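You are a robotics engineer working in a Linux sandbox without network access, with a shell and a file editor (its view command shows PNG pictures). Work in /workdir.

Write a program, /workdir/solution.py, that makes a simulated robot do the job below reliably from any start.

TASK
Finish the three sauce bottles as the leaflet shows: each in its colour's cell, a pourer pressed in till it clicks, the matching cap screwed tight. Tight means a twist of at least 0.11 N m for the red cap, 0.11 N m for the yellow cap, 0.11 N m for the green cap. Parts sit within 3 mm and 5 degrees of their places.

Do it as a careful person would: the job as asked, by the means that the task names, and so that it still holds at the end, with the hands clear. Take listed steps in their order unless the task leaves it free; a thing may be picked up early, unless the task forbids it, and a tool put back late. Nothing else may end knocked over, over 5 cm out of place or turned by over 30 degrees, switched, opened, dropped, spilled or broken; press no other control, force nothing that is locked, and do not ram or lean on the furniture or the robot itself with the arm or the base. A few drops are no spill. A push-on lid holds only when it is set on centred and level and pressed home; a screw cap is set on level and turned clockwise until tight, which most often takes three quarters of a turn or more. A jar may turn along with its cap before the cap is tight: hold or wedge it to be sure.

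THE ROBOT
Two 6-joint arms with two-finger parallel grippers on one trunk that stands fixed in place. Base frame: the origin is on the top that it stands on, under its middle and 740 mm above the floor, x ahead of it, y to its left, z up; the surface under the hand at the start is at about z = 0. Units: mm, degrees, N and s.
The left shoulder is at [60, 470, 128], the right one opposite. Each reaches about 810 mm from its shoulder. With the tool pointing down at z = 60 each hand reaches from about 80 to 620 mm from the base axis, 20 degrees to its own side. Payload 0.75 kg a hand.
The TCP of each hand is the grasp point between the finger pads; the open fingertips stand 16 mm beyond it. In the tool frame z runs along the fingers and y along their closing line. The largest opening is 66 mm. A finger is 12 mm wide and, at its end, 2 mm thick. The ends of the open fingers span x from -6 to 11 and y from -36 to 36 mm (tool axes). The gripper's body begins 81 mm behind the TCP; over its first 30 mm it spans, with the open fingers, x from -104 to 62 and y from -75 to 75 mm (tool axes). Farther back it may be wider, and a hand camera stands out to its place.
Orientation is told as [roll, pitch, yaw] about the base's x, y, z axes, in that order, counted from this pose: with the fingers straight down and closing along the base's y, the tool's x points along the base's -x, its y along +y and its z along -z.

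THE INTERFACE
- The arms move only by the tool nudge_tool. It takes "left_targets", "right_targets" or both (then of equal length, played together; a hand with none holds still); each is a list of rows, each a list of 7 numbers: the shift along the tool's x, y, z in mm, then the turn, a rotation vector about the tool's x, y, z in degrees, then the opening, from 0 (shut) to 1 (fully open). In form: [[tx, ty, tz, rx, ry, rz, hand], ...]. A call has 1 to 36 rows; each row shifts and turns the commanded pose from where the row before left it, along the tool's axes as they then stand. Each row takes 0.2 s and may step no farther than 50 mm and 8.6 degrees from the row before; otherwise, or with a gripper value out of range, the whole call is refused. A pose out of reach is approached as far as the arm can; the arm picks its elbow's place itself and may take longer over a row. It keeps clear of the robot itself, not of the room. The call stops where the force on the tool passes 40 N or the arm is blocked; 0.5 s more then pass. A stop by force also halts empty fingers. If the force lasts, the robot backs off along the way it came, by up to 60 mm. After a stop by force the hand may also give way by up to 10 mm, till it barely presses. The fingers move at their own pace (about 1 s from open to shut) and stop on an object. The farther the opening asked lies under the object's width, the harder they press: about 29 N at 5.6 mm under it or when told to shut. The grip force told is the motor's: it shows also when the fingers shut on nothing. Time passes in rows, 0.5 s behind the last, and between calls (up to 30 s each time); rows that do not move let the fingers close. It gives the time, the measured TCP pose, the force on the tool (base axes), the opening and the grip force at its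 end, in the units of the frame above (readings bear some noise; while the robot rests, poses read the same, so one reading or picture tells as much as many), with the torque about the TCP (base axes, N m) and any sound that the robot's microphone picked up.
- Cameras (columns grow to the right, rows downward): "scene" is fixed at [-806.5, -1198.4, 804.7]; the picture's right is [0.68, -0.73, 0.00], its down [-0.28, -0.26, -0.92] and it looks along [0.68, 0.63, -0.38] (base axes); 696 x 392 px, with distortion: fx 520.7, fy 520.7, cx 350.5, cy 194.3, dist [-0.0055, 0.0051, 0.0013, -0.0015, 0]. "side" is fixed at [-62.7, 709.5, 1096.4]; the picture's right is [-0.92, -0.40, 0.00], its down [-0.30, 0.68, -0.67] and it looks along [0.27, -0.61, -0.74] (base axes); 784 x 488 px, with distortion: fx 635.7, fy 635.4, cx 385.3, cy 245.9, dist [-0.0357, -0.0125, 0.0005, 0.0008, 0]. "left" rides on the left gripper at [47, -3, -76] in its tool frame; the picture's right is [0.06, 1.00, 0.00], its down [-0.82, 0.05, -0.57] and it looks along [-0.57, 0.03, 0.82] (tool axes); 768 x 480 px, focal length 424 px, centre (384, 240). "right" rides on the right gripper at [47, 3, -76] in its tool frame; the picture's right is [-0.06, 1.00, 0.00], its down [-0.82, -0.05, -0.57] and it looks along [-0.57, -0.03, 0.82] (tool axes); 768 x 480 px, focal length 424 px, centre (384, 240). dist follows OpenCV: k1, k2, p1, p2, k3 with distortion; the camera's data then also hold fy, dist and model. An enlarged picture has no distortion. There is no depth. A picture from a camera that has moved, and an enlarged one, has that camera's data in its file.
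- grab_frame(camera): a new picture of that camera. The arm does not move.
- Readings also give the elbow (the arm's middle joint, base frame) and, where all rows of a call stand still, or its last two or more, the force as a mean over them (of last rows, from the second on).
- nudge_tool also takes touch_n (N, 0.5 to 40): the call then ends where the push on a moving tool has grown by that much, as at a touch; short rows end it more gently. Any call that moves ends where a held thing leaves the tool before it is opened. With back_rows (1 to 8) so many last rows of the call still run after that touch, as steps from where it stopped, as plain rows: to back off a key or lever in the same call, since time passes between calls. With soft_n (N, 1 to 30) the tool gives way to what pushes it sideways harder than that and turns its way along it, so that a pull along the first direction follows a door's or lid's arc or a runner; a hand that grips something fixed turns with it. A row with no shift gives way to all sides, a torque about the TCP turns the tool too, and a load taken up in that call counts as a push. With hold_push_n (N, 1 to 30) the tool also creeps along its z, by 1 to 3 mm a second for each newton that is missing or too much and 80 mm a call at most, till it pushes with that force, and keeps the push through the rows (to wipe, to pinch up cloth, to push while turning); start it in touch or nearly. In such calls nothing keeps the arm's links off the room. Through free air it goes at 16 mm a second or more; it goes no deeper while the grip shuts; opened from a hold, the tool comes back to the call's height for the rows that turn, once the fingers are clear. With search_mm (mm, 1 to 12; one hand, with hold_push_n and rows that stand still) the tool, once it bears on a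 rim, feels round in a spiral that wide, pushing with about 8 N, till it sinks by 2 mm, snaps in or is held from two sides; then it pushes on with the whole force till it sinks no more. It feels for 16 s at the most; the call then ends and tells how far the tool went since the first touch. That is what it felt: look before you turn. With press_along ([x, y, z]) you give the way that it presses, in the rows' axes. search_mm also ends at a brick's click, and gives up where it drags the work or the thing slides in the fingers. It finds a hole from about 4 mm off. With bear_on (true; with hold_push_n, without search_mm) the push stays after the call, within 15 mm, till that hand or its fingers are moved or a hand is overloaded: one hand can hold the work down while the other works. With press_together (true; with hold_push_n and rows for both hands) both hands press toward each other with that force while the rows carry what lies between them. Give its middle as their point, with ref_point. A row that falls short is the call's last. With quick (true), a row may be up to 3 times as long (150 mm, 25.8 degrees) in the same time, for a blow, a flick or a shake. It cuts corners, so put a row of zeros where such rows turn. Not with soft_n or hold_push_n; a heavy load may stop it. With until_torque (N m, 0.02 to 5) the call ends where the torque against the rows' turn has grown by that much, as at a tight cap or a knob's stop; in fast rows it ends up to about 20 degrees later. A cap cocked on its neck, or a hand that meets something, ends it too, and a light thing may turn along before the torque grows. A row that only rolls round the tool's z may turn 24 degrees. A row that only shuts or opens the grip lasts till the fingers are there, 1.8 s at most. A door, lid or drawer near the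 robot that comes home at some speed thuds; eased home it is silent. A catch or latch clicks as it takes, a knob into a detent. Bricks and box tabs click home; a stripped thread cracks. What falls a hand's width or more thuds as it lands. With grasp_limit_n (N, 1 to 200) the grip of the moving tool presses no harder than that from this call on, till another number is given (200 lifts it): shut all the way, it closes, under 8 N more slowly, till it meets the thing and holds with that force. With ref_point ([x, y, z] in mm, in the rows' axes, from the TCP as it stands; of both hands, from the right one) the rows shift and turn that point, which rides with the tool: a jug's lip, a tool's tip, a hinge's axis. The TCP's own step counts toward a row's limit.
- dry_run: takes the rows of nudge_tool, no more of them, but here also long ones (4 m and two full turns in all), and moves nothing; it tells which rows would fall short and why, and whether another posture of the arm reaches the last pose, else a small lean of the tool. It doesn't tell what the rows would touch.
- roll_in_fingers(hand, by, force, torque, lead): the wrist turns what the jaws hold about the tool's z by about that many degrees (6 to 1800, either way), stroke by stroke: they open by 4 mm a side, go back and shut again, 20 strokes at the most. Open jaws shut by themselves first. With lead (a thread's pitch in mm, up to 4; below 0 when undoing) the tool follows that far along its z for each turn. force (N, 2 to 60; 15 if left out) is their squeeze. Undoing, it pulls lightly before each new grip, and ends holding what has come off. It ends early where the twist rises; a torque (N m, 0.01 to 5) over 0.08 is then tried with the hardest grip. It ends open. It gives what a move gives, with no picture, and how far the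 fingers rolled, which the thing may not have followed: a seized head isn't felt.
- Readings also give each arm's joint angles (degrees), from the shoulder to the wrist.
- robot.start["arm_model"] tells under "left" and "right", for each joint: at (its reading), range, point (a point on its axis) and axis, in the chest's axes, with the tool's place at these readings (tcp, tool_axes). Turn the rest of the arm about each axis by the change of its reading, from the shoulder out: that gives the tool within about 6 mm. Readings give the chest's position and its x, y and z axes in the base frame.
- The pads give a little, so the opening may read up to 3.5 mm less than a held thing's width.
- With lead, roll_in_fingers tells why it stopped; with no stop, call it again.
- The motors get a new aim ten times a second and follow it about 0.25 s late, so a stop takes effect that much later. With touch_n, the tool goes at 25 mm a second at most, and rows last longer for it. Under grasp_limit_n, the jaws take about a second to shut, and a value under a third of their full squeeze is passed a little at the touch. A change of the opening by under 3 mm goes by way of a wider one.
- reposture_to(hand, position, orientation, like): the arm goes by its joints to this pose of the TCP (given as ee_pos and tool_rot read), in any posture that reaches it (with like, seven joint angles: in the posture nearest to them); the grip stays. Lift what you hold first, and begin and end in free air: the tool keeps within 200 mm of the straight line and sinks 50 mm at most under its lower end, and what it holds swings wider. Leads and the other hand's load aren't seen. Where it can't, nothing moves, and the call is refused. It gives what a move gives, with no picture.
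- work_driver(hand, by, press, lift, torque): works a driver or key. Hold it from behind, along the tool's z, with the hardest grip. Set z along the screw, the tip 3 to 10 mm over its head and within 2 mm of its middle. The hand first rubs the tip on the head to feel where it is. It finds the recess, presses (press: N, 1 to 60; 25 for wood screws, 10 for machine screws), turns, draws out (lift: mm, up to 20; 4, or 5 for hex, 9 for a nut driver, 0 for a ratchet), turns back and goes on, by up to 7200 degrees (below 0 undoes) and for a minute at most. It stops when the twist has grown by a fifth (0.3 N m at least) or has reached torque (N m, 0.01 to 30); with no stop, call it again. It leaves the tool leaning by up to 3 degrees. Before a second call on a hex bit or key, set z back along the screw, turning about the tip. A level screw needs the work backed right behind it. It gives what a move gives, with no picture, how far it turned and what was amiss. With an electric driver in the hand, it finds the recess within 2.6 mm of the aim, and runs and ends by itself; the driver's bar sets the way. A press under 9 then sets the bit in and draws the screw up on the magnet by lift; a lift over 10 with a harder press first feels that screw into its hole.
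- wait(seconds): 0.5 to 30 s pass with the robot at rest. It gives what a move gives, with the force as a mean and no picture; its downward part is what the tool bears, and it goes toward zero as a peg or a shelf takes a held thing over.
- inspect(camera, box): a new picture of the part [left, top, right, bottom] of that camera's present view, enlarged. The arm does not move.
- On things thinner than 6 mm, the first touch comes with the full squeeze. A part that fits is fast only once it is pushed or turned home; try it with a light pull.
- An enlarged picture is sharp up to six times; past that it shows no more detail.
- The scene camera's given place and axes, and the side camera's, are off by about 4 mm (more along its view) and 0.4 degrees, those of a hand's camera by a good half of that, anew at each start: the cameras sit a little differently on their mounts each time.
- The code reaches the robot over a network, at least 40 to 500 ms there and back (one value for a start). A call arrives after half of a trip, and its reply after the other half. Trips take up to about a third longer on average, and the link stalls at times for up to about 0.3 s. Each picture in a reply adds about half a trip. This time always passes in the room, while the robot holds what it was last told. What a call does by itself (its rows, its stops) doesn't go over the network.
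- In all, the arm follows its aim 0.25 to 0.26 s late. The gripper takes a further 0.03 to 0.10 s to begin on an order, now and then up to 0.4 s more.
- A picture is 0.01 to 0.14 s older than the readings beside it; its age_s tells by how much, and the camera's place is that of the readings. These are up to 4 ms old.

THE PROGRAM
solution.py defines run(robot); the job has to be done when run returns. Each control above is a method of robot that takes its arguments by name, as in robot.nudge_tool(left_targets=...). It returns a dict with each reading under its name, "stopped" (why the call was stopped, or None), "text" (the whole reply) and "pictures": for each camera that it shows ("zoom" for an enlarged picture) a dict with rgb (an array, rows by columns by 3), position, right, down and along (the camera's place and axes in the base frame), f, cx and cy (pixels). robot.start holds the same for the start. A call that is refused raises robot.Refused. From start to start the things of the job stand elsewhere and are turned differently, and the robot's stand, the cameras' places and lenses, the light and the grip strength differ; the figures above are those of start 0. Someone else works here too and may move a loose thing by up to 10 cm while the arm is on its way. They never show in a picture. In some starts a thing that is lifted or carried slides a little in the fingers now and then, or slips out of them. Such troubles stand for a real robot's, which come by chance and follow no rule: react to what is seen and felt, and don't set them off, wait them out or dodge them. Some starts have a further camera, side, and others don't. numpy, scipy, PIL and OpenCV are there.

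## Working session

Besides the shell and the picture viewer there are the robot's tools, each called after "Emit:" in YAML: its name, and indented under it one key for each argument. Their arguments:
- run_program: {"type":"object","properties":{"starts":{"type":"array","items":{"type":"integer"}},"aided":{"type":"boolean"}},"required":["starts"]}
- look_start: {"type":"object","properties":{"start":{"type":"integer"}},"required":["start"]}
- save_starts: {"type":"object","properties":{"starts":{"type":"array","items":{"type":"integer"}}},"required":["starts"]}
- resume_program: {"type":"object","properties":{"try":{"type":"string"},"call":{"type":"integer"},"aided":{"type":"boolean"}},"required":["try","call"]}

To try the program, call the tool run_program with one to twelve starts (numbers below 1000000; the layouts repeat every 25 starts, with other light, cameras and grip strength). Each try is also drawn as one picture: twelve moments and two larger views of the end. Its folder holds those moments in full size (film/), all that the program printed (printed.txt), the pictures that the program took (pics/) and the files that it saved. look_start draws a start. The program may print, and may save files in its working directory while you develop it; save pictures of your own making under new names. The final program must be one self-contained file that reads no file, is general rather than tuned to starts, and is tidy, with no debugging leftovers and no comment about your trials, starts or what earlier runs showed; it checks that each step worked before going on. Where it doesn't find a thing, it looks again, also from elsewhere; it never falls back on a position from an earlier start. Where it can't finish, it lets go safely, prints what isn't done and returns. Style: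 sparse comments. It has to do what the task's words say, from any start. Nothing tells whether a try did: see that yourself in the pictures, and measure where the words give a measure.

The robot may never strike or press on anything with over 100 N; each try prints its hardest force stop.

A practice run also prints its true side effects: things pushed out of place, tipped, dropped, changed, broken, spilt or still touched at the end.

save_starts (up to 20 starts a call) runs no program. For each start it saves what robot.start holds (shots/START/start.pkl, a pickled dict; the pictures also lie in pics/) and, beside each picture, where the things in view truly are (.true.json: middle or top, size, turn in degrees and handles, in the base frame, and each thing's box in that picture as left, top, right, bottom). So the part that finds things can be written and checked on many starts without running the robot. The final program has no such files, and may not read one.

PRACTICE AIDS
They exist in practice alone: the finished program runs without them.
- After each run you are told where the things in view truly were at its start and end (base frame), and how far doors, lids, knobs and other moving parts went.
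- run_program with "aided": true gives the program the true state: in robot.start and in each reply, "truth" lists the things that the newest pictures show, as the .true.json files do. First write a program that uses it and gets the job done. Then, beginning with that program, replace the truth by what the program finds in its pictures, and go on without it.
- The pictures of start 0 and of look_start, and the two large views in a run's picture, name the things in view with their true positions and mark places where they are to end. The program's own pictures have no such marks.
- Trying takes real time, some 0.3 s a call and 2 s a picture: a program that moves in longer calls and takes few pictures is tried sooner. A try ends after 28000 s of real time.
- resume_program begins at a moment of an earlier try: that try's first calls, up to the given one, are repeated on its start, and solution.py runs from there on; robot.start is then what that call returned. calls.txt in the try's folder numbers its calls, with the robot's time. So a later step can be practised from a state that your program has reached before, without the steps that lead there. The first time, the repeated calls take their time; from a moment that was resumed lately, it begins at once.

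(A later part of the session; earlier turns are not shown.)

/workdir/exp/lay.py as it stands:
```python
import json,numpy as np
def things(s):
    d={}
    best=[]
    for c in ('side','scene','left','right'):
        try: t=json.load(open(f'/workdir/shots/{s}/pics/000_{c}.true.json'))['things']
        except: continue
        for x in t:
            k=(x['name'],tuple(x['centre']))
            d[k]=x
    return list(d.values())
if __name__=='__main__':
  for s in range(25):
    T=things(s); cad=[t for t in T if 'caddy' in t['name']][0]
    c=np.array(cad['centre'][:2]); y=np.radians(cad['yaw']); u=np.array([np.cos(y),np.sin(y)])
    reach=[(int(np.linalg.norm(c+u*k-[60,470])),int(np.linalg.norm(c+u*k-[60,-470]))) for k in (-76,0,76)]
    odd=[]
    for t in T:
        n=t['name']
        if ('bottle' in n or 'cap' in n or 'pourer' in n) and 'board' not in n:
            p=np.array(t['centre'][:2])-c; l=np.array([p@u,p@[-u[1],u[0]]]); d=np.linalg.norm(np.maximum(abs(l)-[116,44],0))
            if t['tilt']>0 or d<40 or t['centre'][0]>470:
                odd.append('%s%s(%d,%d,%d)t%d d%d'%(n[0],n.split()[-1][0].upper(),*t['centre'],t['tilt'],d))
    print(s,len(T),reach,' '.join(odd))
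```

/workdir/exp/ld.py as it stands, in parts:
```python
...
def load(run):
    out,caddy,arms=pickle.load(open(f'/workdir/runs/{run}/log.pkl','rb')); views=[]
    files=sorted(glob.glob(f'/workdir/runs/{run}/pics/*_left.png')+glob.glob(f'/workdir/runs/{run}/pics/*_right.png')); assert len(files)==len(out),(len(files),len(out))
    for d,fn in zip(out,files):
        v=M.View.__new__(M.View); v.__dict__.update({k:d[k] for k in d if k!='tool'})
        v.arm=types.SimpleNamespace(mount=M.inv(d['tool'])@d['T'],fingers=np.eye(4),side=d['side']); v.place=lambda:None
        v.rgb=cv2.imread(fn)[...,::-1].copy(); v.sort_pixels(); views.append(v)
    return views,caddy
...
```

```bash
cd /workdir && cat src/e_parts.py src/f_room.py
```

```text
# ---------------------------------------------------------------- the parts

def lathe(*profile):
    return np.concatenate([ring(r, z) for r, z in profile])


def rounded_box(half, corner, *levels):
    rim = ring(1, 0, 16) @ rz(11.25).T
    return np.concatenate([rim * corner + np.sign(rim) * (half - corner) + UP * z for z in levels])


class Shape:
    """A kind of part, z up from its foot: convex pieces with their colours (None: its own), solids and balls."""

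    def __init__(self, name, height, radius, pieces, solids, balls):
        self.name, self.height, self.radius, self.pieces, self.solids = name, height, radius, pieces, solids
        self.middle = UP * height / 2
        self.balls = np.array([(0, 0, z, r) for z, r in balls], float)

    def solids_at(self, T):
        return [(T @ pose(UP * z), half) for z, half in self.solids]


BOTTLE = Shape('bottle', 112., 21., [(rounded_box(20.8, 3, 1, 80), None), (lathe((10.7, 97), (10.7, 112)), PALE)],
               [(44, (21, 21, 44)), (100, (11.5, 12))], [(20, 29), (45, 29), (70, 29), (103, 14)])
POURER = Shape('pourer', 24., 10.2, [(lathe((6, 0), (7.3, 1.5), (7.3, 9)), PALE), (lathe((10.2, 9), (10.2, 11)), PALE),
                                     (lathe((6.5, 11), (6.5, 21.5), (4, 24)), PALE)],
               [(12, (7, 12)), (10, (10.2, 1))], [(11, 12)])
CAP = Shape('cap', 35., 15.5, [(lathe((15.3, 0), (15.3, 33), (14, 35)), None)],
            [(17.5, (15.5, 17.5))], [(13, 18), (22, 18)])


class Part:
    """A loose part has its pose in the base frame, a fitted one its seat in the caddy's."""

    def __init__(self, room, shape, colour):
        self.room, self.shape, self.colour, self.loose, self.seat = room, shape, colour, None, None

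    @property
    def T(self):
        return self.loose if self.seat is None else self.room.caddy @ self.seat

    @property
    def centre(self):
        return apply(self.T, self.shape.middle)

    def __str__(self):
        return f"{COLOURS.get(self.colour, 'white')} {self.shape.name}"


LABEL_AT, LABEL_OUT = rectangle_edges((0, 56.7, 21.2), (16.2, 12.4), (8, 5))
FACES = [rz(90 * k) @ np.array([[0, 0, 1.], [1, 0, 0], [0, 1, 0]]) for k in range(4)]


def label_edges(view, T):
    """Like outline, for the white fields on those faces of a bottle that are turned to the camera."""
    for face in FACES:
        F = T @ pose(R=face)
        P = apply(F, LABEL_AT)
        if unit(view.T[:3, 3] - P.mean(0)) @ F[:3, 2] > .2:
            out = LABEL_OUT @ F[:3, :3].T
            yield P, *view.normals(P, out @ skew(F[:3, 2]), out), np.full(len(P), PALE)


def outline(view, shape, colour, T):
    """Points of a part's silhouette: their places, pixels, normals and colours."""
    hulls, found = [], []
    for points, own in shape.pieces:
        P = apply(T, points)
        if ((P - view.T[:3, 3]) @ view.T[:3, 2]).min() < 15:
            return None
        xy = view.project(P)
        k = cv2.convexHull(xy.astype(np.float32), returnPoints=False)[:, 0]
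        k = np.append(k, k[0])
        sides = xy[k[1:]] - xy[k[:-1]]
        lengths = np.hypot(*sides.T) + 1e-9
        normals = sides[:, ::-1] * [1, -1] / lengths[:, None]
        marks = np.append(0, np.cumsum(lengths))
        n = int(min(max(marks[-1] / 5, 14), 70))
        at = (np.arange(n) + .5) * marks[-1] / n
        i = np.searchsorted(marks, at) - 1
        P = P[k[i]] + ((at - marks[i]) / lengths[i])[:, None] * (P[k[i + 1]] - P[k[i]])
        hulls.append((normals, (normals * xy[k[:-1]]).sum(1)))
        found.append((P, view.project(P), normals[i], np.full(n, colour if own is None else own)))
    for j, (P, xy, normals, colours) in enumerate(found):
        free = np.ones(len(P), bool)
        for i, (n, c) in enumerate(hulls):
            if i != j:
                free &= ((xy + 2 * normals) @ n.T - c).max(1) > 0
        found[j] = P[free], xy[free], normals[free], colours[free]
    if shape is BOTTLE:
        found += label_edges(view, T)
    return [np.concatenate(column) for column in zip(*found)]


def fit_part(views, part, T, spread, reaches, plain=0., play=.7):
    """Refines a part's pose on its edges.

    spread tells how far the pose may be off (mm and degrees, along the last three columns' axes if it is a matrix);
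    all views but the last may be off by play. The share tells how many of the edges were found in their places.
    """
    middle, n = pose(part.shape.middle), len(views)
    start = T = T @ middle
    weak = np.diag(np.r_[np.zeros(6), 1 / .3 ** 2, np.full(2 * n - 2, 1 / play ** 2), 400, 400])
    weak[:6, :6] = np.diag(1 / np.square(spread)) if np.ndim(spread) == 1 else np.linalg.inv(spread @ spread.T)
    extra = np.zeros(2 * n + 1)
    for reach in reaches:
        rows, shown = [], np.zeros(n)
        for k, view in enumerate(views):
            edge = outline(view, part.shape, part.colour, T @ inv(middle))
            if edge is None:
                continue
            P, xy, normals, colours = edge
            scale = view.f / norm(T[:3, 3] - view.T[:3, 3])
            pixels = int(min(max(reach * scale, 2), 30))
            A = np.zeros((len(P), 2 * n + 10))
            A[:, :6], A[:, 6], A[:, 7 + 2 * k:9 + 2 * k] = view.slopes(P, normals, T[:3, 3]), 1, normals * scale
            xy = xy + normals * (A[:, 6:-3] @ extra)[:, None]
            ok, A[:, -3] = view.borders(xy, normals, colours, pixels, plain)
            A[:, -2:] = max(.25 * pixels, .6), k
            clear = (sample(view.labels, xy + normals * [[[4]], [[-4]]], True) != HIDDEN).all(0)
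            clear &= ~view.behind(part.room.caddy, P)
            shown[k] = clear.sum()
            rows.append(A[ok & clear])
        if sum(map(len, rows)) < 10:
            return None
        A = np.concatenate(rows)
        A, (y, width, owner), x = A[:, :-3], A[:, -3:].T, np.zeros(2 * n + 7)
        drift = np.r_[gap(start, T), extra]
        for _ in range(5):
            w = 1 / (1 + ((y - A @ x) / width) ** 2) / (1 + width)
            H = A.T @ (A * w[:, None]) + weak
            x = np.linalg.solve(H, A.T @ (w * y) - weak @ drift)
        T, extra = moved(T, x), extra + x[6:]
    counts = np.bincount(owner.astype(int), np.exp(-((y - A @ x) / 1.2) ** 2), n)
    return dict(T=T @ inv(middle), share=counts.sum() / (shown.sum() + 10), last=counts[-1] / (shown[-1] + 5))


# ---------------------------------------------------------------- the room

def finger_points():
    levels = [-57, -48, -38, -29, -21, -14, -7, 0, 6, 11, 16]
    sections = zip(levels, np.interp(levels, [-50, -38, -20, 0, 16], [-28, -22, -15, -7, -1.5]),
                   np.interp(levels, [-50, -38, -20, 0, 16], [28, 22, 17, 12, 9]),
                   np.interp(levels, [-48, -40, -20, 0, 16], [45, 27, 18, 9, 2]))
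    return np.array([(x, y, z, 0) for z, a, b, thick in sections for x in (a, (a + b) / 2, b) for y in (0, thick)])


FINGER = finger_points()
# Balls (x, y, z, radius) that cover the rail, the two cameras and the wrist.
PALM = np.array([(x, y, -88, 19) for x in (-23, 17) for y in (-63, -32, 0, 32, 63)] +
                [(51, -12, -82, 15), (51, 12, -82, 15), (-96, 0, -116, 30), (-62, 0, -116, 30)] +
                [(0, 0, z, 43) for z in (-130, -165, -200)], float)
LEAFLET_LEAN, CLOTH_TOP = 26., 50.


def hand_balls(opening):
    finger = FINGER + [0, opening / 2, 0, 0]
    return np.concatenate([finger, finger * [1, -1, 1, 1], PALM])


def solid_distance(points, T, half):
    """Signed distance to a box (three half sizes) or to a cylinder (radius and half height)."""
    local = abs((points - T[:3, 3]) @ T[:3, :3])
    if len(half) == 2:
        local = np.stack([np.hypot(local[..., 0], local[..., 1]), local[..., 2]], -1)
    local -= half
    return np.linalg.norm(np.maximum(local, 0), axis=-1) + np.minimum(local.max(-1), 0)


class Room:
    """What is known to stand on the table."""

    def __init__(self):
        self.caddy, self.leaflet, self.cloth, self.boards = None, None, None, []
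        self.parts = [Part(self, shape, colour) for shape in (CAP, BOTTLE) for colour in COLOURS]
        self.parts += [Part(self, POURER, PALE) for _ in COLOURS]

    def solids(self, skip=()):
        """The leaflet's frame has its origin amid its foot line and x pointing away from the robot."""
        foot, width = (pose([465, 0, 0]), 370) if self.leaflet is None else (self.leaflet, 214)
        found = [(pose([0, 0, 350]), (58, 350)),
                 (foot @ pose(R=ry(LEAFLET_LEAN)) @ pose([60, 0, 130]), (64, width, 172))]
        found += [(pose([55, y, 0]), half) for y in (-470, 470) for half in ((110, 25), (75, 170))] + self.boards
        if self.caddy is not None:
            found.append((self.caddy @ pose(UP * CADDY_TOP / 2), (*CADDY_HALF, CADDY_TOP / 2)))
        for part in self.parts:
            if part.T is not None and part not in skip:
                found += part.shape.solids_at(part.T)
        return found

    def distance(self, points, skip=(), cloth=False):
        """From each point to the nearest thing other than the table."""
        d = np.min([solid_distance(points, T, half) for T, half in self.solids(skip)], axis=0)
        if cloth and self.cloth is not None:
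            d = np.minimum(d, np.maximum(map_at(self.cloth, points), points[..., 2] - CLOTH_TOP) + 8)
        return d

    def clearance(self, arm, qs, opening=None, skip=(), cloth=False):
        """How near hand, forearm and load come to anything at each set of joint angles."""
        balls = hand_balls(arm.opening if opening is None else opening)
        if arm.held:
            load = arm.held.shape.balls
            balls = np.r_[balls, np.c_[apply(arm.hold, load[:, :3]), load[:, 3]]]
        points = []
        for q in qs:
            joints = arm.joint_axes(q)
            forearm = np.linspace(joints[0][2], joints[0][3], 6)[1:5]
            points.append(np.r_[apply(arm.corrected(joints[2], joints) @ arm.fingers, balls[:, :3]), forearm])
        points = np.array(points)
        d = np.minimum(self.distance(points, (*skip, arm.held), cloth), points[..., 2])
        return (d - np.r_[balls[:, 3], np.full(4, 40)]).min(1)

    def leeway(self, arm, qs):
        """By how much a way through joint angles keeps its distance; less is asked of it near its ends."""
        path = [qs[0]]
        for a, b in zip(qs, qs[1:]):
            n = int(abs((b - a) / [2.5, 2.5, 3, 7, 7, 12]).max()) + 1
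            path += [a + (b - a) * (k + 1) / n for k in range(n)]
        tips = np.array([arm.joint_axes(q)[2][:3, 3] for q in path])
        d = self.clearance(arm, path, cloth=True)
        asked = np.minimum(d[0] + .15 * np.linalg.norm(tips - tips[0], axis=1),
                           d[-1] + .15 * np.linalg.norm(tips - tips[-1], axis=1))
        return (d - np.minimum(asked, 24) + 2).min()

    def route(self, arm, goal):
        """Joint angles that lead to goal by the lowest clear way, or None."""
        best = -10, None
        for first, last in ((0, 0), (0, 50), (50, 0), (50, 50), (110, 0), (0, 110), (110, 110), (180, 60),
                            (60, 180), (180, 180), (260, 260)):
            vias = [raised(arm, arm.q, first), raised(arm, goal, last), goal]
            vias = [q for q in vias if q is not None]
            leeway = self.leeway(arm, [arm.q] + vias)
            if leeway >= 0:
                return vias
            best = max(best, (leeway, vias), key=lambda pair: pair[0])
        return best[1]


def raised(arm, q, height):
    """Joint angles with the hand that much higher, drawn in as far as it must be."""
    T = arm.tool_at(q)
    inward = unit((arm.shoulder - T[:3, 3]) * [1, 1, 0])
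    for back in (0, .15, .3, .5, .8) if height else ():
        q = arm.joints_for(shifted(T, (UP + inward * back) * height))
        if q is not None:
            return q
    return None


ATTITUDES = [rz(yaw) @ ry(-tilt) @ rx(roll) @ DOWN for yaw in range(-150, 151, 30)
             for tilt in (-15, 0, 18) for roll in (-20, 0, 20)]
SIGHT = unit([-.4, 0, .92])


def outlooks(arm, point, distance):
    """The reachable postures that show a point from that far, each with its line of sight."""
    facing = rz(heading(point - arm.shoulder))
    for R in ATTITUDES:
        R = facing @ R
        q = arm.joints_for(pose(point - R @ (SIGHT * distance + arm.mount[:3, 3]), R), 3)
        if q is not None:
            yield q, R @ SIGHT


def travel(a, b):
    return abs((a - b) * [1, 1, 1, .6, .6, .4]).max()
```

```bash
cd /workdir && cat src/g_find.py exp/s1.py exp/ld.py exp/fd.py exp/sim.py
```

```text
# ---------------------------------------------------------------- finding things

STEP = 4.
TABLE_LOW, TABLE_HIGH = np.array([60., -620.]), np.array([680., 620.])


def block(low, high, heights):
    axes = [np.arange(a, b, STEP) for a, b in zip(low, high)]
    return np.stack(np.meshgrid(*axes, heights, indexing='ij'), -1).astype(np.float32)


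def map_at(image, points):
    """Reads a map of the table."""
    cell = np.clip(((points[..., :2] - TABLE_LOW) / STEP).round().astype(int), 0, np.subtract(image.shape, 1))
    return image[cell[..., 0], cell[..., 1]]


def class_shares(views, caddy, points):
    """For each class and point of a block, the share of the pictures that show that class there."""
    counts = np.zeros((8, *points.shape[:3]), np.uint8)
    for view in views:
        ground = points[:, :, 0]
        shown = (np.linalg.norm(ground - view.T[:3, 3], axis=2) < 640) & (view.labels_at(ground) != HIDDEN)
        if shown.any():
            columns = points[shown].reshape(-1, points.shape[2], 3)
            labels = np.full(points.shape[:3], HIDDEN, np.uint8)
            labels[shown] = np.concatenate([np.where(view.behind(caddy, P), HIDDEN, view.labels_at(P))
                                            for P in np.array_split(columns, len(columns) // 4000 + 1)])
            for c in (WOOD, RED, YELLOW, GREEN, PALE, BLUE):
                counts[c] += labels == c
    return counts / np.maximum(counts.sum(0), 2.5, dtype=np.float32)


def find_slab(image, edge, out, allowed):
    """The place on a map of the table where an outline is most plainly brighter inside than outside."""
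    best = -9, None
    for yaw in np.arange(-35, 35, 1.):
        kernel = np.zeros((121, 121), np.float32)
        for d in (-6, -3, 3, 6):
            cells = ((edge + d * out) @ rz(yaw).T / STEP).round().astype(int) + 60
            np.add.at(kernel, (cells[:, 0], cells[:, 1]), -np.sign(d) / (2 * len(edge)))
        scores = cv2.filter2D(image.astype(np.float32), -1, kernel, borderType=cv2.BORDER_REPLICATE) * allowed
        if scores.max() > best[0]:
            at = TABLE_LOW + STEP * np.array(np.unravel_index(scores.argmax(), scores.shape))
            best = scores.max(), pose([*at, 0], rz(yaw))
    return best


def map_table(room, views):
    """Finds the leaflet, the two boards, the cloths and the bare table."""
    points = block(TABLE_LOW, TABLE_HIGH, [3.])
    shares, points = class_shares(views, room.caddy, points)[..., 0], points[:, :, 0]
    edge, out = rectangle_edges((30, 0, 0), (30, 210), (4, 40))
    front = out[:, 0] < .5
    score, T = find_slab(shares[PALE], edge[front], out[front], points[..., 0] > 400)
    room.leaflet = T if score > .45 else None
    levels = []
    for view in views:
        xy = view.project(points + UP * 5)
        wood, level = sample(view.labels, xy, True) == WOOD, np.log(sample(view.rgb, xy)[..., 1] + 10.)
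        if wood.sum() > 500:
            levels.append(np.ma.array(level - np.median(level[wood]), mask=~wood))
    level = np.ma.median(np.ma.array(levels), axis=0).filled(0)
    room.boards = []
    for half, side in (((120, 50), 1), ((110, 75), -1)):
        score, T = find_slab(np.clip(level / .25, -.3, 1), *rectangle_edges((0, 0, 0), half, (30, 15)),
                             side * points[..., 1] > 0)
        if score > .4:
            room.boards.append((T, (*half, 10)))
        if score > .4 and side < 0:
            rings = min((apply(T, grid([-77, 0, 77], [y], [0])) for y in (-37, 37)),
                        key=lambda at: map_at(level, at[:, None] + ring(9, 0, 8)).mean())
            room.boards += [(pose(at), (14, 20)) for at in rings]
    covered = (shares[WOOD] < .3) & (shares.sum(0) > .3) & (room.distance(points + UP * 15) > 12)
    room.cloth = ndimage.distance_transform_edt(~ndimage.binary_opening(covered, np.ones((7, 7)))) * STEP
    room.seen = shares.sum(0) > .7


def resting_ways(shape):
    """Ways in which a cap or a pourer may stand or lie."""
    if shape is CAP:
        return [np.eye(3)] + [rz(yaw) @ ry(90) for yaw in range(0, 180, 30)]
    return [np.eye(3), rx(180)] + [rz(yaw) @ ry(90) for yaw in range(0, 360, 45)]


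# Spots on a bottle's faces: four on the white field, six on the colour.
SKIN = np.array([[rz(90 * k) @ (21, y, z) for z in (52, 66, 74, 30, 12) for y in (-10, 10)] for k in range(4)])


def skin_scores(views, part, poses):
    """How well a bottle's labels and colour show for each of many poses."""
    P = np.einsum('nij,fkj->nfki', poses[:, :3, :3], SKIN) + poses[:, None, None, :3, 3]
    out = np.einsum('nij,fj->nfi', poses[:, :3, :3], SKIN.mean(1) * [1, 1, 0] / 21)
    hits, seen = np.zeros((2, *P.shape[:3]))
    for view in views:
        sight = view.T[:3, 3] - P[:, :, 0]
        facing = (sight * out).sum(2) > .25 * np.linalg.norm(sight, axis=2)
        labels = view.labels_at(P.reshape(len(P), -1, 3)).reshape(P.shape[:3])
        shown = facing[..., None] & (labels != HIDDEN) & ~view.behind(part.room.caddy, P)
        seen += shown
        hits += shown & (labels == [PALE] * 4 + [part.colour] * 6)
    return np.prod([hits[..., k].sum((1, 2)) / (seen[..., k].sum((1, 2)) + 2)
                    for k in (slice(0, 4), slice(4, 6), slice(6, 10))], axis=0)


def best_fit(views, part, guesses, reaches):
    """Fits from several starts; upright is given the benefit of the doubt."""
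    fits = filter(None, [fit_part(views, part, T, (6, 6, 6, 15, 15, 15), reaches) for T in guesses])
    return max(fits, key=lambda fit: fit['share'] + .04 * (fit['T'][2, 2] > .97), default=None)


class Search:
    """Looks for parts in a block of space."""

    def __init__(self, room, views, low, high):
        self.room, self.views = room, views
        self.points = block(low, high, np.arange(2, 124, STEP))
        self.shares = class_shares(views, room.caddy, self.points)

    def read(self, colour, points):
        cell = ((points - self.points[0, 0, 0]) / STEP).round().astype(int)
        within = ((cell >= 0) & (cell < self.points.shape[:3])).all(-1)
        return (self.shares[colour][tuple(np.moveaxis(cell * within[..., None], -1, 0))] * within).mean(-1)

    def views_of(self, point):
        views = [view for view in self.views if view.labels_at(point[None])[0] != HIDDEN
                 and not view.behind(self.room.caddy, point)]
        return sorted(views, key=lambda view: -norm(view.T[:3, 3] - point))[-6:]

    def seeds(self, part):
        """Places where the part's colour stands out from what is about it."""
        own, n = self.shares[part.colour], 3 if part.shape is POURER else 5
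        peak = ndimage.uniform_filter(own, n) - .7 * ndimage.uniform_filter(own, 2 * n + 5, mode='constant')
        peak[:, :, 23 if part.shape is BOTTLE else 17:] = 0
        tops = (peak == ndimage.maximum_filter(peak, (2 * n + 1, 2 * n + 1, 61))) & (peak > .15)
        spots = self.points[tops].astype(float)
        worth = peak[tops] + .7 * self.read(WOOD, spots[:, None] * [1, 1, 0] + ring(2 * part.shape.radius + 8, 6, 12))
        spots = spots[np.argsort(-worth)]
        return [spot for spot in spots[self.room.distance(spots + UP * 12, [part]) > 1] if len(self.views_of(spot)) > 1]

    def bottle_guesses(self, part, seed):
        """The likeliest ways for a bottle to stand or lie at a seed."""
        core, neck = lathe((13, 10), (13, 34), (13, 78))[::6], lathe((5, 104))[::8]
        around = lathe((12, -9), (33, 10), (33, 45), (33, 76))[::6]
        spots = grid(np.arange(-20, 21, 5), np.arange(-20, 21, 5), (0, 10)) + seed * [1, 1, 0]

        def placings(R, count):
            feet = spots - R[:, 2] * [22, 22, 0] - UP * (BOTTLE.pieces[0][0] @ R[2]).min()
            inside, top, outside = [feet[:, None] + points @ R.T for points in (core, neck, around)]
            score = self.read(part.colour, inside) + .5 * self.read(PALE, top) - .7 * self.read(part.colour, outside)
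            return [pose(foot, R) for foot in feet[np.argsort(-score)[:count]]]

        lying = [ry(tilt) for tilt in (25, 47, 69, 90, 100)] + [ry(90) @ rz(45)]
        lying = np.array([T for yaw in range(0, 360, 12) for R in lying for T in placings(rz(yaw) @ R, 6)])
        likeliest = lying[np.argsort(-skin_scores(self.views_of(seed), part, lying))[:3]]
        return [placings(rz(yaw), 1)[0] for yaw in (0, 30, 60)] + list(likeliest)

    def find(self, part):
        """The pose of a part among the things that are not yet known, or None."""
        best = dict(share=.36 if part.shape is BOTTLE else .45)
        for seed in self.seeds(part)[:10]:
            if part.shape is BOTTLE:
                guesses = self.bottle_guesses(part, seed)
            else:
                guesses = [pose(seed - R @ part.shape.middle, R) for R in resting_ways(part.shape)]
            views = self.views_of(seed)
            fit = best_fit(views, part, guesses, (8, 5, 3, 2, 1))
            self.trace.append((seed, len(views), fit and round(float(fit['share']), 2)))
            if fit and fit['share'] > best['share']:
                best = fit if self.room.distance(apply(fit['T'], part.shape.middle), [part]) > 3 else best
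            if best['share'] > (.48 if part.shape is BOTTLE else .6):
                break
        return best.get('T')


import pickle,time
np.set_printoptions(linewidth=200,suppress=True,precision=2)
class X:
    def __init__(s,robot):
        s.robot=robot; s.arms=[Arm('left',s,robot.start),Arm('right',s,robot.start)]; s.cal=Calibration(s.arms); s.room=Room(); s.views=[]; s.txt=open('out.txt','w'); s.n=0; s.truth=[robot.start.get('truth')]
    def p(s,*a): print('%3d'%s.n,*a,file=s.txt,flush=True)
    def call(s,name,**kw):
        r=getattr(s.robot,name)(**kw); s.n+=1
        for a in s.arms: a.read(r)
        if r['stopped']: s.p('  >>',r['stopped'],r['text'][:300])
        return r
    def go(s,a,q):
        r=s.room.route(a,q)
        if r is None: s.p('no route'); return False
        a.swing_to(r,rest=1,grip=66); return True
    def look(s,a,tag):
        v=a.look(); v.tag=tag; s.n+=1; v.n=s.n; s.views.append(v)
        f=spot_caddy(v)
        if f:
            if not s.cal.places: s.cal.new_place(f[0])
            e=gap(v.T@inv(f[1]['camera'])@pose([0,0,46]),s.cal.caddy@pose([0,0,46]))
            s.p('cal',a.side,tag,e,f[1]['count'],a.q)
            s.cal.add(v,f[1]); v.place(); s.room.caddy=s.cal.caddy
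        else: s.p('none',a.side,tag,a.q)
        return v
    def pick(s,a,point,distance,score,floor):
        for _,q,sight in sorted(((-score(q,sight),q,sight) for q,sight in outlooks(a,point,distance)),key=lambda c:c[0]):
            if a.tool_at(q)[2,3]>floor and s.room.clearance(a,[q])[0]>30 and s.go(a,q): return sight
    def inspect(s,a,point,distance,count,tag,floor=170):
        seen=[]
        for k in range(count):
            sight=s.pick(a,point,distance,lambda q,sight:min([45]+[angle(sight,o) for o in seen])-.15*travel(q,a.q)-max(angle(sight,-UP)-28,0),floor)
            if sight is None: s.p('no outlook'); continue
            seen.append(sight); s.look(a,tag)
    def park(s,a): s.go(a,a.joints_for(pose([230,-a.sign*430,280],DOWN)))
def run(robot):
    x=X(robot)
    for a in x.arms:
        v=View(robot.start['pictures'][a.side],a); v.tag='start'; v.n=0; x.views.append(v)
        if abs(a.tool[1,3])<250: x.park(a)
    for a in x.arms:
        for p in ((330,430),(210,170),(420,170)):
            x.inspect(a,np.array([p[0],-a.sign*p[1],0.]),400,3,'survey')
        a.fingers=find_fingers([v for v in x.views if v.arm is a])
        if x.cal.places:
            for k in range(5):
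                if x.pick(a,x.cal.caddy[:3,3]+UP*46,(300,250)[k%2],lambda q,sight:x.cal.gain(a,q)-.02*travel(q,a.q),170) is not None: x.look(a,'cal')
        x.park(a)
    out=[]
    for v in x.views:
        v.place(); out.append(dict(tag=v.tag,n=v.n,side=v.arm.side,T=v.T,f=v.f,centre=v.centre,opening=v.opening,tool=v.tool))
    pickle.dump((out,x.cal.caddy,[(a.errors,a.fingers) for a in x.arms]),open('log.pkl','wb'))
    x.p('caddy',x.cal.places,x.call('wait',seconds=.5)['clock'])
import sys,glob,pickle,types; sys.path[:0]=['/workdir','/workdir/exp']
import numpy as np,cv2
from mont import mont
from lay import things
np.set_printoptions(linewidth=200,suppress=True,precision=2)
M=types.ModuleType('M'); exec(compile(''.join(open(f).read() for f in sorted(glob.glob('/workdir/src/*.py'))),'ALL','exec'),M.__dict__)
def load(run):
    out,caddy,arms=pickle.load(open(f'/workdir/runs/{run}/log.pkl','rb')); views=[]
    files=sorted(glob.glob(f'/workdir/runs/{run}/pics/*_left.png')+glob.glob(f'/workdir/runs/{run}/pics/*_right.png')); assert len(files)==len(out),(len(files),len(out))
    for d,fn in zip(out,files):
        v=M.View.__new__(M.View); v.__dict__.update({k:d[k] for k in d if k!='tool'})
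        v.arm=types.SimpleNamespace(mount=M.inv(d['tool'])@d['T'],fingers=np.eye(4),side=d['side']); v.place=lambda:None
        v.rgb=cv2.imread(fn)[...,::-1].copy(); v.sort_pixels(); views.append(v)
    return views,caddy
RUNS=['010_start%d'%s for s in (0,1,6,9,13,14,19,22)]
def load2(run):
    out,caddy=pickle.load(open(f'/workdir/runs/{run}/log.pkl','rb'))[:2]; views=[]
    for d in out:
        v=M.View.__new__(M.View); v.__dict__.update({k:d[k] for k in d if k not in('tool','png')})
        tool=d.get('tool',d['T']@M.inv(M.pose([47,0,-76],np.array([[0,1,0],[-.82,0,-.57],[-.57,0,.82]]).T)))
        v.arm=types.SimpleNamespace(mount=M.inv(tool)@d['T'],fingers=np.eye(4),side=d['side']); v.place=lambda:None
        v.rgb=cv2.imdecode(d['png'],1)[...,::-1].copy(); v.sort_pixels(); views.append(v)
    return views,caddy
from ld import *
import time
for run in (RUNS if len(sys.argv)<2 else ['010_start'+a for a in sys.argv[1:]]):
    s=int(run.split('start')[1]); views,caddy=load(run); room=M.Room(); room.caddy=caddy
    tr=things(s); cad=[t for t in tr if 'caddy' in t['name']][0]
    D=caddy@M.inv(M.pose([*cad['centre'][:2],0],M.rz(cad['yaw'])))
    t0=time.time(); M.map_table(room,views); t1=time.time()
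    print(run,'leaflet',room.leaflet is not None and (room.leaflet[:2,3],round(M.heading(room.leaflet[:3,0]))),[(b[0][:2,3],round(M.heading(b[0][:3,0]))) for b in room.boards[:3]])
    S=M.Search(room,views,M.TABLE_LOW,M.TABLE_HIGH); t2=time.time()
    for p in room.parts:
        S.trace=[]; f=S.find(p)
        if f is not None:
            p.loose=f; c=[t for t in tr if p.shape.name in t['name'] and 'board' not in t['name'] and (p.colour==M.PALE or M.COLOURS[p.colour] in t['name'])]
            t=min(c,key=lambda t:M.norm(M.apply(D,t['centre'])-p.centre)); e=p.centre-M.apply(D,t['centre']); dt=M.angle(p.T[:3,2],M.UP)-t['tilt']
            print('  ',p,e,'tilt %d %+d'%(t['tilt'],dt),[x[2] if isinstance(x,tuple) else x[:3] for x in S.trace], '<<<<' if M.norm(e)>6 or abs(dt)>12 else '')
        else: print('  ',p,'NONE <<<<',S.trace)
    M.map_table(room,views); cv2.imwrite('v/cloth%d.png'%s,(np.clip(room.cloth*4,0,255)*room.seen).astype(np.uint8)[::-1,::-1])
    print('   time %.1f %.1f %.1f'%(t1-t0,t2-t1,time.time()-t2))
"""kinematic stand-in for the robot"""
import pickle,numpy as np
def fake(M,s=4):
    st=pickle.load(open(f'/workdir/shots/{s}/start.pkl','rb'))
    class R:
        start=st
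        def __init__(r):
            r.T={k:M.pose(st[k+'_ee_pos'],M.Rotation.from_euler('xyz',st[k+'_tool_rot'],degrees=True).as_matrix()@M.DOWN) for k in('left','right')}
            r.mount={k:M.inv(r.T[k])@M.camera_pose(st['pictures'][k]) for k in r.T}; r.clock=0; r.gap={'left':66,'right':66}
        def reply(r):
            d=dict(st); d['clock']=r.clock
            for k,T in r.T.items():
                d[k+'_ee_pos']=T[:3,3].copy(); d[k+'_tool_rot']=M.Rotation.from_matrix(T[:3,:3]@M.DOWN).as_euler('xyz',degrees=True); d[k+'_finger_gap']=r.gap[k]
            return d
        def nudge_tool(r,**kw):
            for k in r.T:
                for row in kw.get(k+'_targets',[]): r.T[k]=r.T[k]@M.pose(row[:3],M.turn(row[3:6])); r.clock+=.2; r.gap[k]=row[6]*66
            r.clock+=.7
            return r.reply()
        def wait(r,seconds): return r.reply()
        def grab_frame(r,camera):
            C=r.T[camera]@r.mount[camera]; p=dict(st['pictures'][camera]); p.update(position=C[:3,3],right=C[:3,0],down=C[:3,1],along=C[:3,2],rgb=np.full((480,768,3),(190,120,70),np.uint8)); return dict(pictures={camera:p})
    return R()
```

```bash
cd /workdir && cat exp/h2.py exp/e4.py exp/lay.py; ls runs; cat runs/010_start1/calls.txt | head -20; python3 - <<'E'
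import pickle
s=pickle.load(open('shots/4/start.pkl','rb'))
print(s.keys()); print(s['text'][:1500])
E
```

```text
import pickle,time
np.set_printoptions(linewidth=200,suppress=True,precision=2)
class X:
    def __init__(s,robot):
        s.robot=robot; s.arms=[Arm('left',s,robot.start),Arm('right',s,robot.start)]; s.cal=Calibration(s.arms); s.views=[]; s.calls=[]; s.txt=open('out.txt','w'); s.n=0
        s.truth=robot.start['truth']
    def p(s,*a): print('%3d'%s.n,*a,file=s.txt,flush=True)
    def call(s,name,**kw):
        before=[(a.q.copy(),a.solve(a.command)[0]) for a in s.arms]
        r=getattr(s.robot,name)(**kw); s.n+=1; s.last=r
        for a in s.arms: a.read(r)
        s.calls.append((name,kw,before,[a.q.copy() for a in s.arms],r['clock']))
        extra=[l for l in r['text'].split('\n') if not l.startswith(('left_','right_','clock','chest','stops so','left joints','right joints'))]
        if r['stopped'] or extra: s.p('  >>',name,r['stopped'],'|',' / '.join(extra)[:600])
        return r
    def go(s,a,T,**kw):
        q=a.joints_for(T,0)
        if q is None: s.p('unreachable',T[:3,3]); return None
        return a.swing_to([q],**kw)
    def look(s,a,tag='',cal=True):
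        v=a.look(); v.tag=tag; s.n+=1
        if cal:
            f=spot_caddy(v)
            if f:
                if not s.cal.places: s.cal.new_place(f[0])
                e=gap(v.T@inv(f[1]['camera'])@pose([0,0,46]),s.cal.caddy@pose([0,0,46]))
                if tag!='cal': s.p('cal',a.side,tag,e,f[1]['count'])
                s.cal.add(v,f[1]); v.place()
        s.views.append(v); return v
    def show(s,views,shape,colour,T,name):
        ims=[]
        for v in views:
            im=cv2.resize(v.rgb[...,::-1],None,fx=2,fy=2,interpolation=cv2.INTER_CUBIC); e=outline(v,shape,colour,T)
            if e:
                for p in e[1]: cv2.circle(im,(int((p[0]*2+.5)*16),int((p[1]*2+.5)*16)),20,(255,255,0),-1,16,4)
            ims.append(im)
        cv2.imwrite('z%03d_%s.jpg'%(s.n,name),np.hstack(ims))
    def save(s):
        out=[]
        for v in s.views:
            v.place(); out.append(dict(tag=v.tag,side=v.arm.side,T=v.T,f=v.f,centre=v.centre,opening=v.opening,png=cv2.imencode('.png',v.rgb[...,::-1])[1],tool=v.tool))
        pickle.dump((out,s.cal.caddy,s.calls),open('log.pkl','wb'))
    def thing(s,name,k=0):
        tr=s.truth; cad=[t for t in tr if 'caddy' in t['name']][0]
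        t=[t for t in tr if name in t['name']][k]
        return np.array(t['centre'])+(s.cal.caddy[:3,3]-cad['centre'])*[1,1,0],t
    def viewpose(s,a,c,dist,yaw,tilt=0,roll=0,u=-.33):
        az=heading(c-a.shoulder)
        R=rz(az)@ry(-tilt)@rx(roll)@rz(yaw)@DOWN
        d=R@unit([u,0,.94]); return pose(c-d*dist-R@[47,0,-76],R)
    def park(s,a): s.go(a,pose([260,-a.sign*400,280],DOWN))
    def calibrate(s):
        c=np.array([t for t in s.truth if 'caddy' in t['name']][0]['centre'])+[0,0,23]
        for a in s.arms: s.park(a)
        for a in s.arms:
            for dist,yaw,tilt,roll in ((290,0,10,0),(270,70,15,10),(300,30,35,-15),(280,-70,20,-10),(310,-30,5,12),(270,0,25,0)):
                if s.go(a,s.viewpose(a,c,dist,yaw,tilt,roll),rest=2): s.look(a,'cal')
            s.park(a)
            a.fingers=find_fingers([v for v in s.views if v.arm is a])
            s.p(a.side,'fingers',a.fingers[:3,3],'tool offset',a.errors[6:9],'bias',a.bias)
    def best(s,Ts):
        c=[(abs(q[5])*.05+norm(T[:3,3]-a.shoulder)*.1,i,a,T) for a in s.arms for i,T in enumerate(Ts) for q in [a.joints_for(T)] if q is not None]
        return min(c,key=lambda c:c[:2])[2:]
    def settle(s,a,T,tag,**kw):
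        n=s.n; b=gap(T,a.tool); ok=a.settle(T,**kw); s.p('settle',tag,ok,s.n-n,'from',b,'to',gap(T,a.tool))
    def measure(s,a,shape,colour,T,name,dist=190,spread=(6,6,4,3,3,10),lowest=-99):
        c=apply(T,shape.middle+UP*(30 if shape is BOTTLE else 0)); vs=[]
        for yaw,tilt,roll in ((0,35,0),(0,10,20),(0,5,-15)):
            if s.go(a,s.viewpose(a,c,dist,yaw,tilt,roll),rest=2): vs.append(s.look(a,name))
        f=fit_part(vs,shape,colour,T,spread,(8,6,4,2,1,1),lowest); s.p('fit',name,gap(T,f['T']),f['count'],f['share'],f['spread'],f['bias']); s.show(vs,shape,colour,f['T'],name)
        return f['T']
    def inhand(s,a,shape,colour,H,name):
        v=s.look(a,name+' held',False); f=fit_part([v],shape,colour,v.tool@H,(2,2,2,3,3,3),(4,3,2,1,1))
        if not f: s.p('no inhand fit'); return H
        H2=inv(v.tool)@f['T']; s.p('inhand',name,H2[:3,3],gap(H,H2),f['count'],f['share'],f['spread']); s.show([v],shape,colour,f['T'],name+'_held'); return H2
def run(robot):
    x=X(robot)
    try: work(x,robot)
    finally: x.save()
def work(x,robot):
    x.calibrate(); L,R=x.arms
    col=YELLOW; name=COLOURS[col]
    c,t=x.thing(name+' sauce'); T=pose(c-UP*56,rz(t['yaw']))
    T=x.measure(L,BOTTLE,col,T,'bottle',230)
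    T=pose(T[:3,3],rz(heading(T[:3,0])))
    a,G=x.best([T@pose([0,0,70],rz(k*90)@DOWN) for k in range(4)])
    x.go(a,shifted(G,UP*110),grip=64); a.line(shifted(G,UP*60)); x.settle(a,shifted(G,UP*60),'pre',across=1.5,along=5)
    a.line(G); x.p('at grasp',gap(G,a.tool))
    a.send([],grip=0,rest=3); x.p('gap',a.opening); H=inv(a.tool)@T
    a.line(shifted(G,UP*130)); H=x.inhand(a,BOTTLE,col,H,'bottle')
    cell=x.cal.caddy@pose([CELL_X[col],0,CADDY_TOP])
    Gs=[cell@pose(R=rz(k*90))@inv(H) for k in range(4)]; k=min((k for k in range(4) if a.joints_for(Gs[k]) is not None),key=lambda k:abs(a.joints_for(Gs[k])[5])); G=Gs[k]
    x.go(a,shifted(G,UP*70),step=30); a.line(shifted(G,UP*15)); H=x.inhand(a,BOTTLE,col,H,'bottle'); G=cell@pose(R=rz(k*90))@inv(H)
    x.settle(a,shifted(G,UP*4),'entry',point=H[:3,3])
    for z in (-4,-20,-35):
        a.line(shifted(G,UP*z),step=4); x.p('down',z,gap(G,a.tool),a.force)
    a.send([],grip=56,rest=2); a.line(shifted(G,UP*50)); x.p('up',gap(G,a.tool)); a.send([],grip=66,rest=1)
    B=x.measure(a,BOTTLE,col,cell@pose([0,0,-34]),'incell',200,(2,2,1,.5,.5,2),48); x.p('in caddy',(inv(x.cal.caddy)@B)[:3,3]); x.park(a)
    a=R
    for p,tilt,yaw in (([300,-350,150],0,0),([200,-330,100],0,60),([450,-300,120],0,-90),([380,-40,180],0,30),([350,-150,140],45,0),([300,-200,140],0,0)):
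        T=pose(p,rz(heading(np.array(p)-a.shoulder))@ry(-tilt)@rz(yaw)@DOWN)
        x.go(a,shifted(T,UP*50)); a.line(shifted(T,UP*15)); x.p('test',p,gap(shifted(T,UP*15),a.tool))
        for i in range(4):
            a.settle(T,0,0,tries=1); x.p('   it',gap(T,a.tool))
        for z in (3,6,15,30):
            a.line(shifted(T,-UP*z),step=3); x.p('   dn',gap(shifted(T,-UP*z),a.tool))
        for z in (20,0):
            a.line(shifted(T,-UP*z),step=5); x.p('   up',gap(shifted(T,-UP*z),a.tool))
    x.park(a)
    k=int(np.argmin([norm(x.thing('pourer',i)[0]-[300,-250,0]) for i in range(len([t for t in x.truth if 'pourer' in t['name']]))]))
    c,t=x.thing('pourer',k); a=R
    T=x.measure(a,POURER,PALE,pose(c-UP*12),'pourer',170)
    G=pose(apply(T,[0,0,11.8+15.7]),rz(heading(T[:3,3]-a.shoulder))@DOWN)@pose([-3.5,0,0])
    x.go(a,shifted(G,UP*60),grip=26); a.line(shifted(G,UP*20)); x.settle(a,shifted(G,UP*15),'pre',across=.7,along=3); a.line(shifted(G,UP*1),step=4); x.p('at grasp',gap(G,a.tool))
    a.send([],grip=0,rest=3); x.p('gap',a.opening); H=inv(a.tool)@T
    a.line(shifted(G,UP*20),step=5); a.line(shifted(G,UP*160),step=20); H=x.inhand(a,POURER,PALE,H,'pourer')
    M=apply(B,[0,0,112]); Rm=rz(heading(M-a.shoulder))@DOWN; G=pose(M-Rm@H[:3,3],Rm)
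    x.go(a,shifted(G,UP*35)); a.line(shifted(G,UP*12)); H=x.inhand(a,POURER,PALE,H,'pourer'); G=pose(M-Rm@H[:3,3],Rm)
    x.settle(a,shifted(G,UP*2.5),'entry',across=.5)
    for z in (-1,-4,-7,-9):
        a.line(shifted(G,UP*z),step=2); x.p('down',z,gap(G,a.tool),a.force)
    top=a.command
    for i in range(10):
        r=a.send([shifted(a.command,-UP*2.5)],rest=2); x.p('push',i,gap(G,a.tool),a.force)
        if 'click' in r['text'] or a.force[2]>33: break
    a.send([top],rest=2); x.p('eased',gap(G,a.tool),a.force)
    a.send([],grip=30,rest=2); a.line(shifted(G,UP*40)); x.p('up',gap(G,a.tool)); a.send([],grip=66,rest=1)
    x.measure(a,POURER,PALE,pose(M-UP*9),'seated',170)
    # cap
    x.park(a); c,t=x.thing(name+' cap')
    T=x.measure(a,CAP,col,pose(c-UP*17.5),'cap',200); T=pose(T[:3,3])
    G=pose(T[:3,3]+UP*(7+15.7),rz(heading(T[:3,3]-a.shoulder))@DOWN)
    x.go(a,shifted(G,UP*70),grip=50); a.line(shifted(G,UP*35)); x.settle(a,shifted(G,UP*33),'pre',across=.6,along=3); a.line(G,step=6); x.p('at grasp',gap(G,a.tool))
    a.send([],grip=0,rest=3); x.p('gap',a.opening); H=inv(a.tool)@T
    a.line(shifted(G,UP*170),step=20); H=x.inhand(a,CAP,col,H,'cap')
    Rm=rz(160)@Rm; G=pose(M-Rm@H[:3,3],Rm)
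    x.go(a,shifted(G,UP*45)); a.line(shifted(G,UP*25)); H=x.inhand(a,CAP,col,H,'cap'); G=pose(M-Rm@H[:3,3],Rm)
    x.settle(a,shifted(G,UP*17),'entry',across=.5)
    for z in (10,4,1,-2,-5,-8):
        a.line(shifted(G,UP*z),step=2); x.p('down',z,gap(G,a.tool),a.force,a.q)
import json,numpy as np
def things(s):
    d={}
    best=[]
    for c in ('side','scene','left','right'):
        try: t=json.load(open(f'/workdir/shots/{s}/pics/000_{c}.true.json'))['things']
        except: continue
        for x in t:
            k=(x['name'],tuple(x['centre']))
            d[k]=x
    return list(d.values())
if __name__=='__main__':
  for s in range(25):
    T=things(s); cad=[t for t in T if 'caddy' in t['name']][0]
    c=np.array(cad['centre'][:2]); y=np.radians(cad['yaw']); u=np.array([np.cos(y),np.sin(y)])
    reach=[(int(np.linalg.norm(c+u*k-[60,470])),int(np.linalg.norm(c+u*k-[60,-470]))) for k in (-76,0,76)]
    odd=[]
    for t in T:
        n=t['name']
        if ('bottle' in n or 'cap' in n or 'pourer' in n) and 'board' not in n:
            p=np.array(t['centre'][:2])-c; l=np.array([p@u,p@[-u[1],u[0]]]); d=np.linalg.norm(np.maximum(abs(l)-[116,44],0))
            if t['tilt']>0 or d<40 or t['centre'][0]>470:
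                odd.append('%s%s(%d,%d,%d)t%d d%d'%(n[0],n.split()[-1][0].upper(),*t['centre'],t['tilt'],d))
    print(s,len(T),reach,' '.join(odd))
003_start0
004_start11
004_start21
004_start3
005_start0
006_start4
007_start4
008_start4
009_start4
010_start0
010_start1
010_start13
010_start14
010_start19
010_start22
010_start6
010_start9
1 3.4 s nudge_tool
2 6.2 s nudge_tool
3 7.8 s nudge_tool
4 8.3 s grab_frame
5 13.1 s nudge_tool
6 13.6 s grab_frame
7 16.3 s nudge_tool
8 16.7 s grab_frame
9 20.7 s nudge_tool
10 21.1 s grab_frame
11 25.3 s nudge_tool
12 25.8 s grab_frame
13 29.2 s nudge_tool
14 29.6 s grab_frame
15 32.9 s nudge_tool
16 33.3 s grab_frame
17 38.4 s nudge_tool
18 38.8 s grab_frame
19 44.0 s nudge_tool
20 44.4 s grab_frame
dict_keys(['stopped', 'text', 'clock', 'left_ee_pos', 'left_tool_rot', 'left_force', 'left_ft_torque', 'left_finger_gap', 'left_gripper_force', 'left_joint angles', 'left_elbow', 'right_ee_pos', 'right_tool_rot', 'right_force', 'right_ft_torque', 'right_finger_gap', 'right_gripper_force', 'right_joint angles', 'right_elbow', 'chest position', 'chest axes', 'pictures', 'arm_model'])
clock: 0.0
left_ee_pos: [292.2, 201.6, 315.7]
left_tool_rot: [0.5, 0.3, 0.1]
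left_force: [-0.1, 0.5, -0.6]
left_ft_torque: [-0.01, 0.0, 0.02]
left_finger_gap: 66.0
left_gripper_force: 0.0
left_joint angles: [49.2, 2.2, 0.0, 70.4, 0.0, 108.1, 49.2]
left_elbow: [105.8, 416.3, 425.5]
right_ee_pos: [349.4, -56.0, 227.5]
right_tool_rot: [-0.6, 0.5, 0.1]
right_force: [0.4, 0.5, 0.8]
right_ft_torque: [-0.01, 0.0, 0.01]
right_finger_gap: 66.0
right_gripper_force: 0.1
right_joint angles: [55.0, 35.1, 0.0, 37.9, 0.1, 107.9, 54.9]
right_elbow: [188.2, -289.4, 339.8]
chest position: [-0.0, 0.2, 127.9]
chest axes: [[1.0, 0.0004, 0.0], [-0.0004, 1.0, 0.0], [0.0, 0.0, 1.0]]
```

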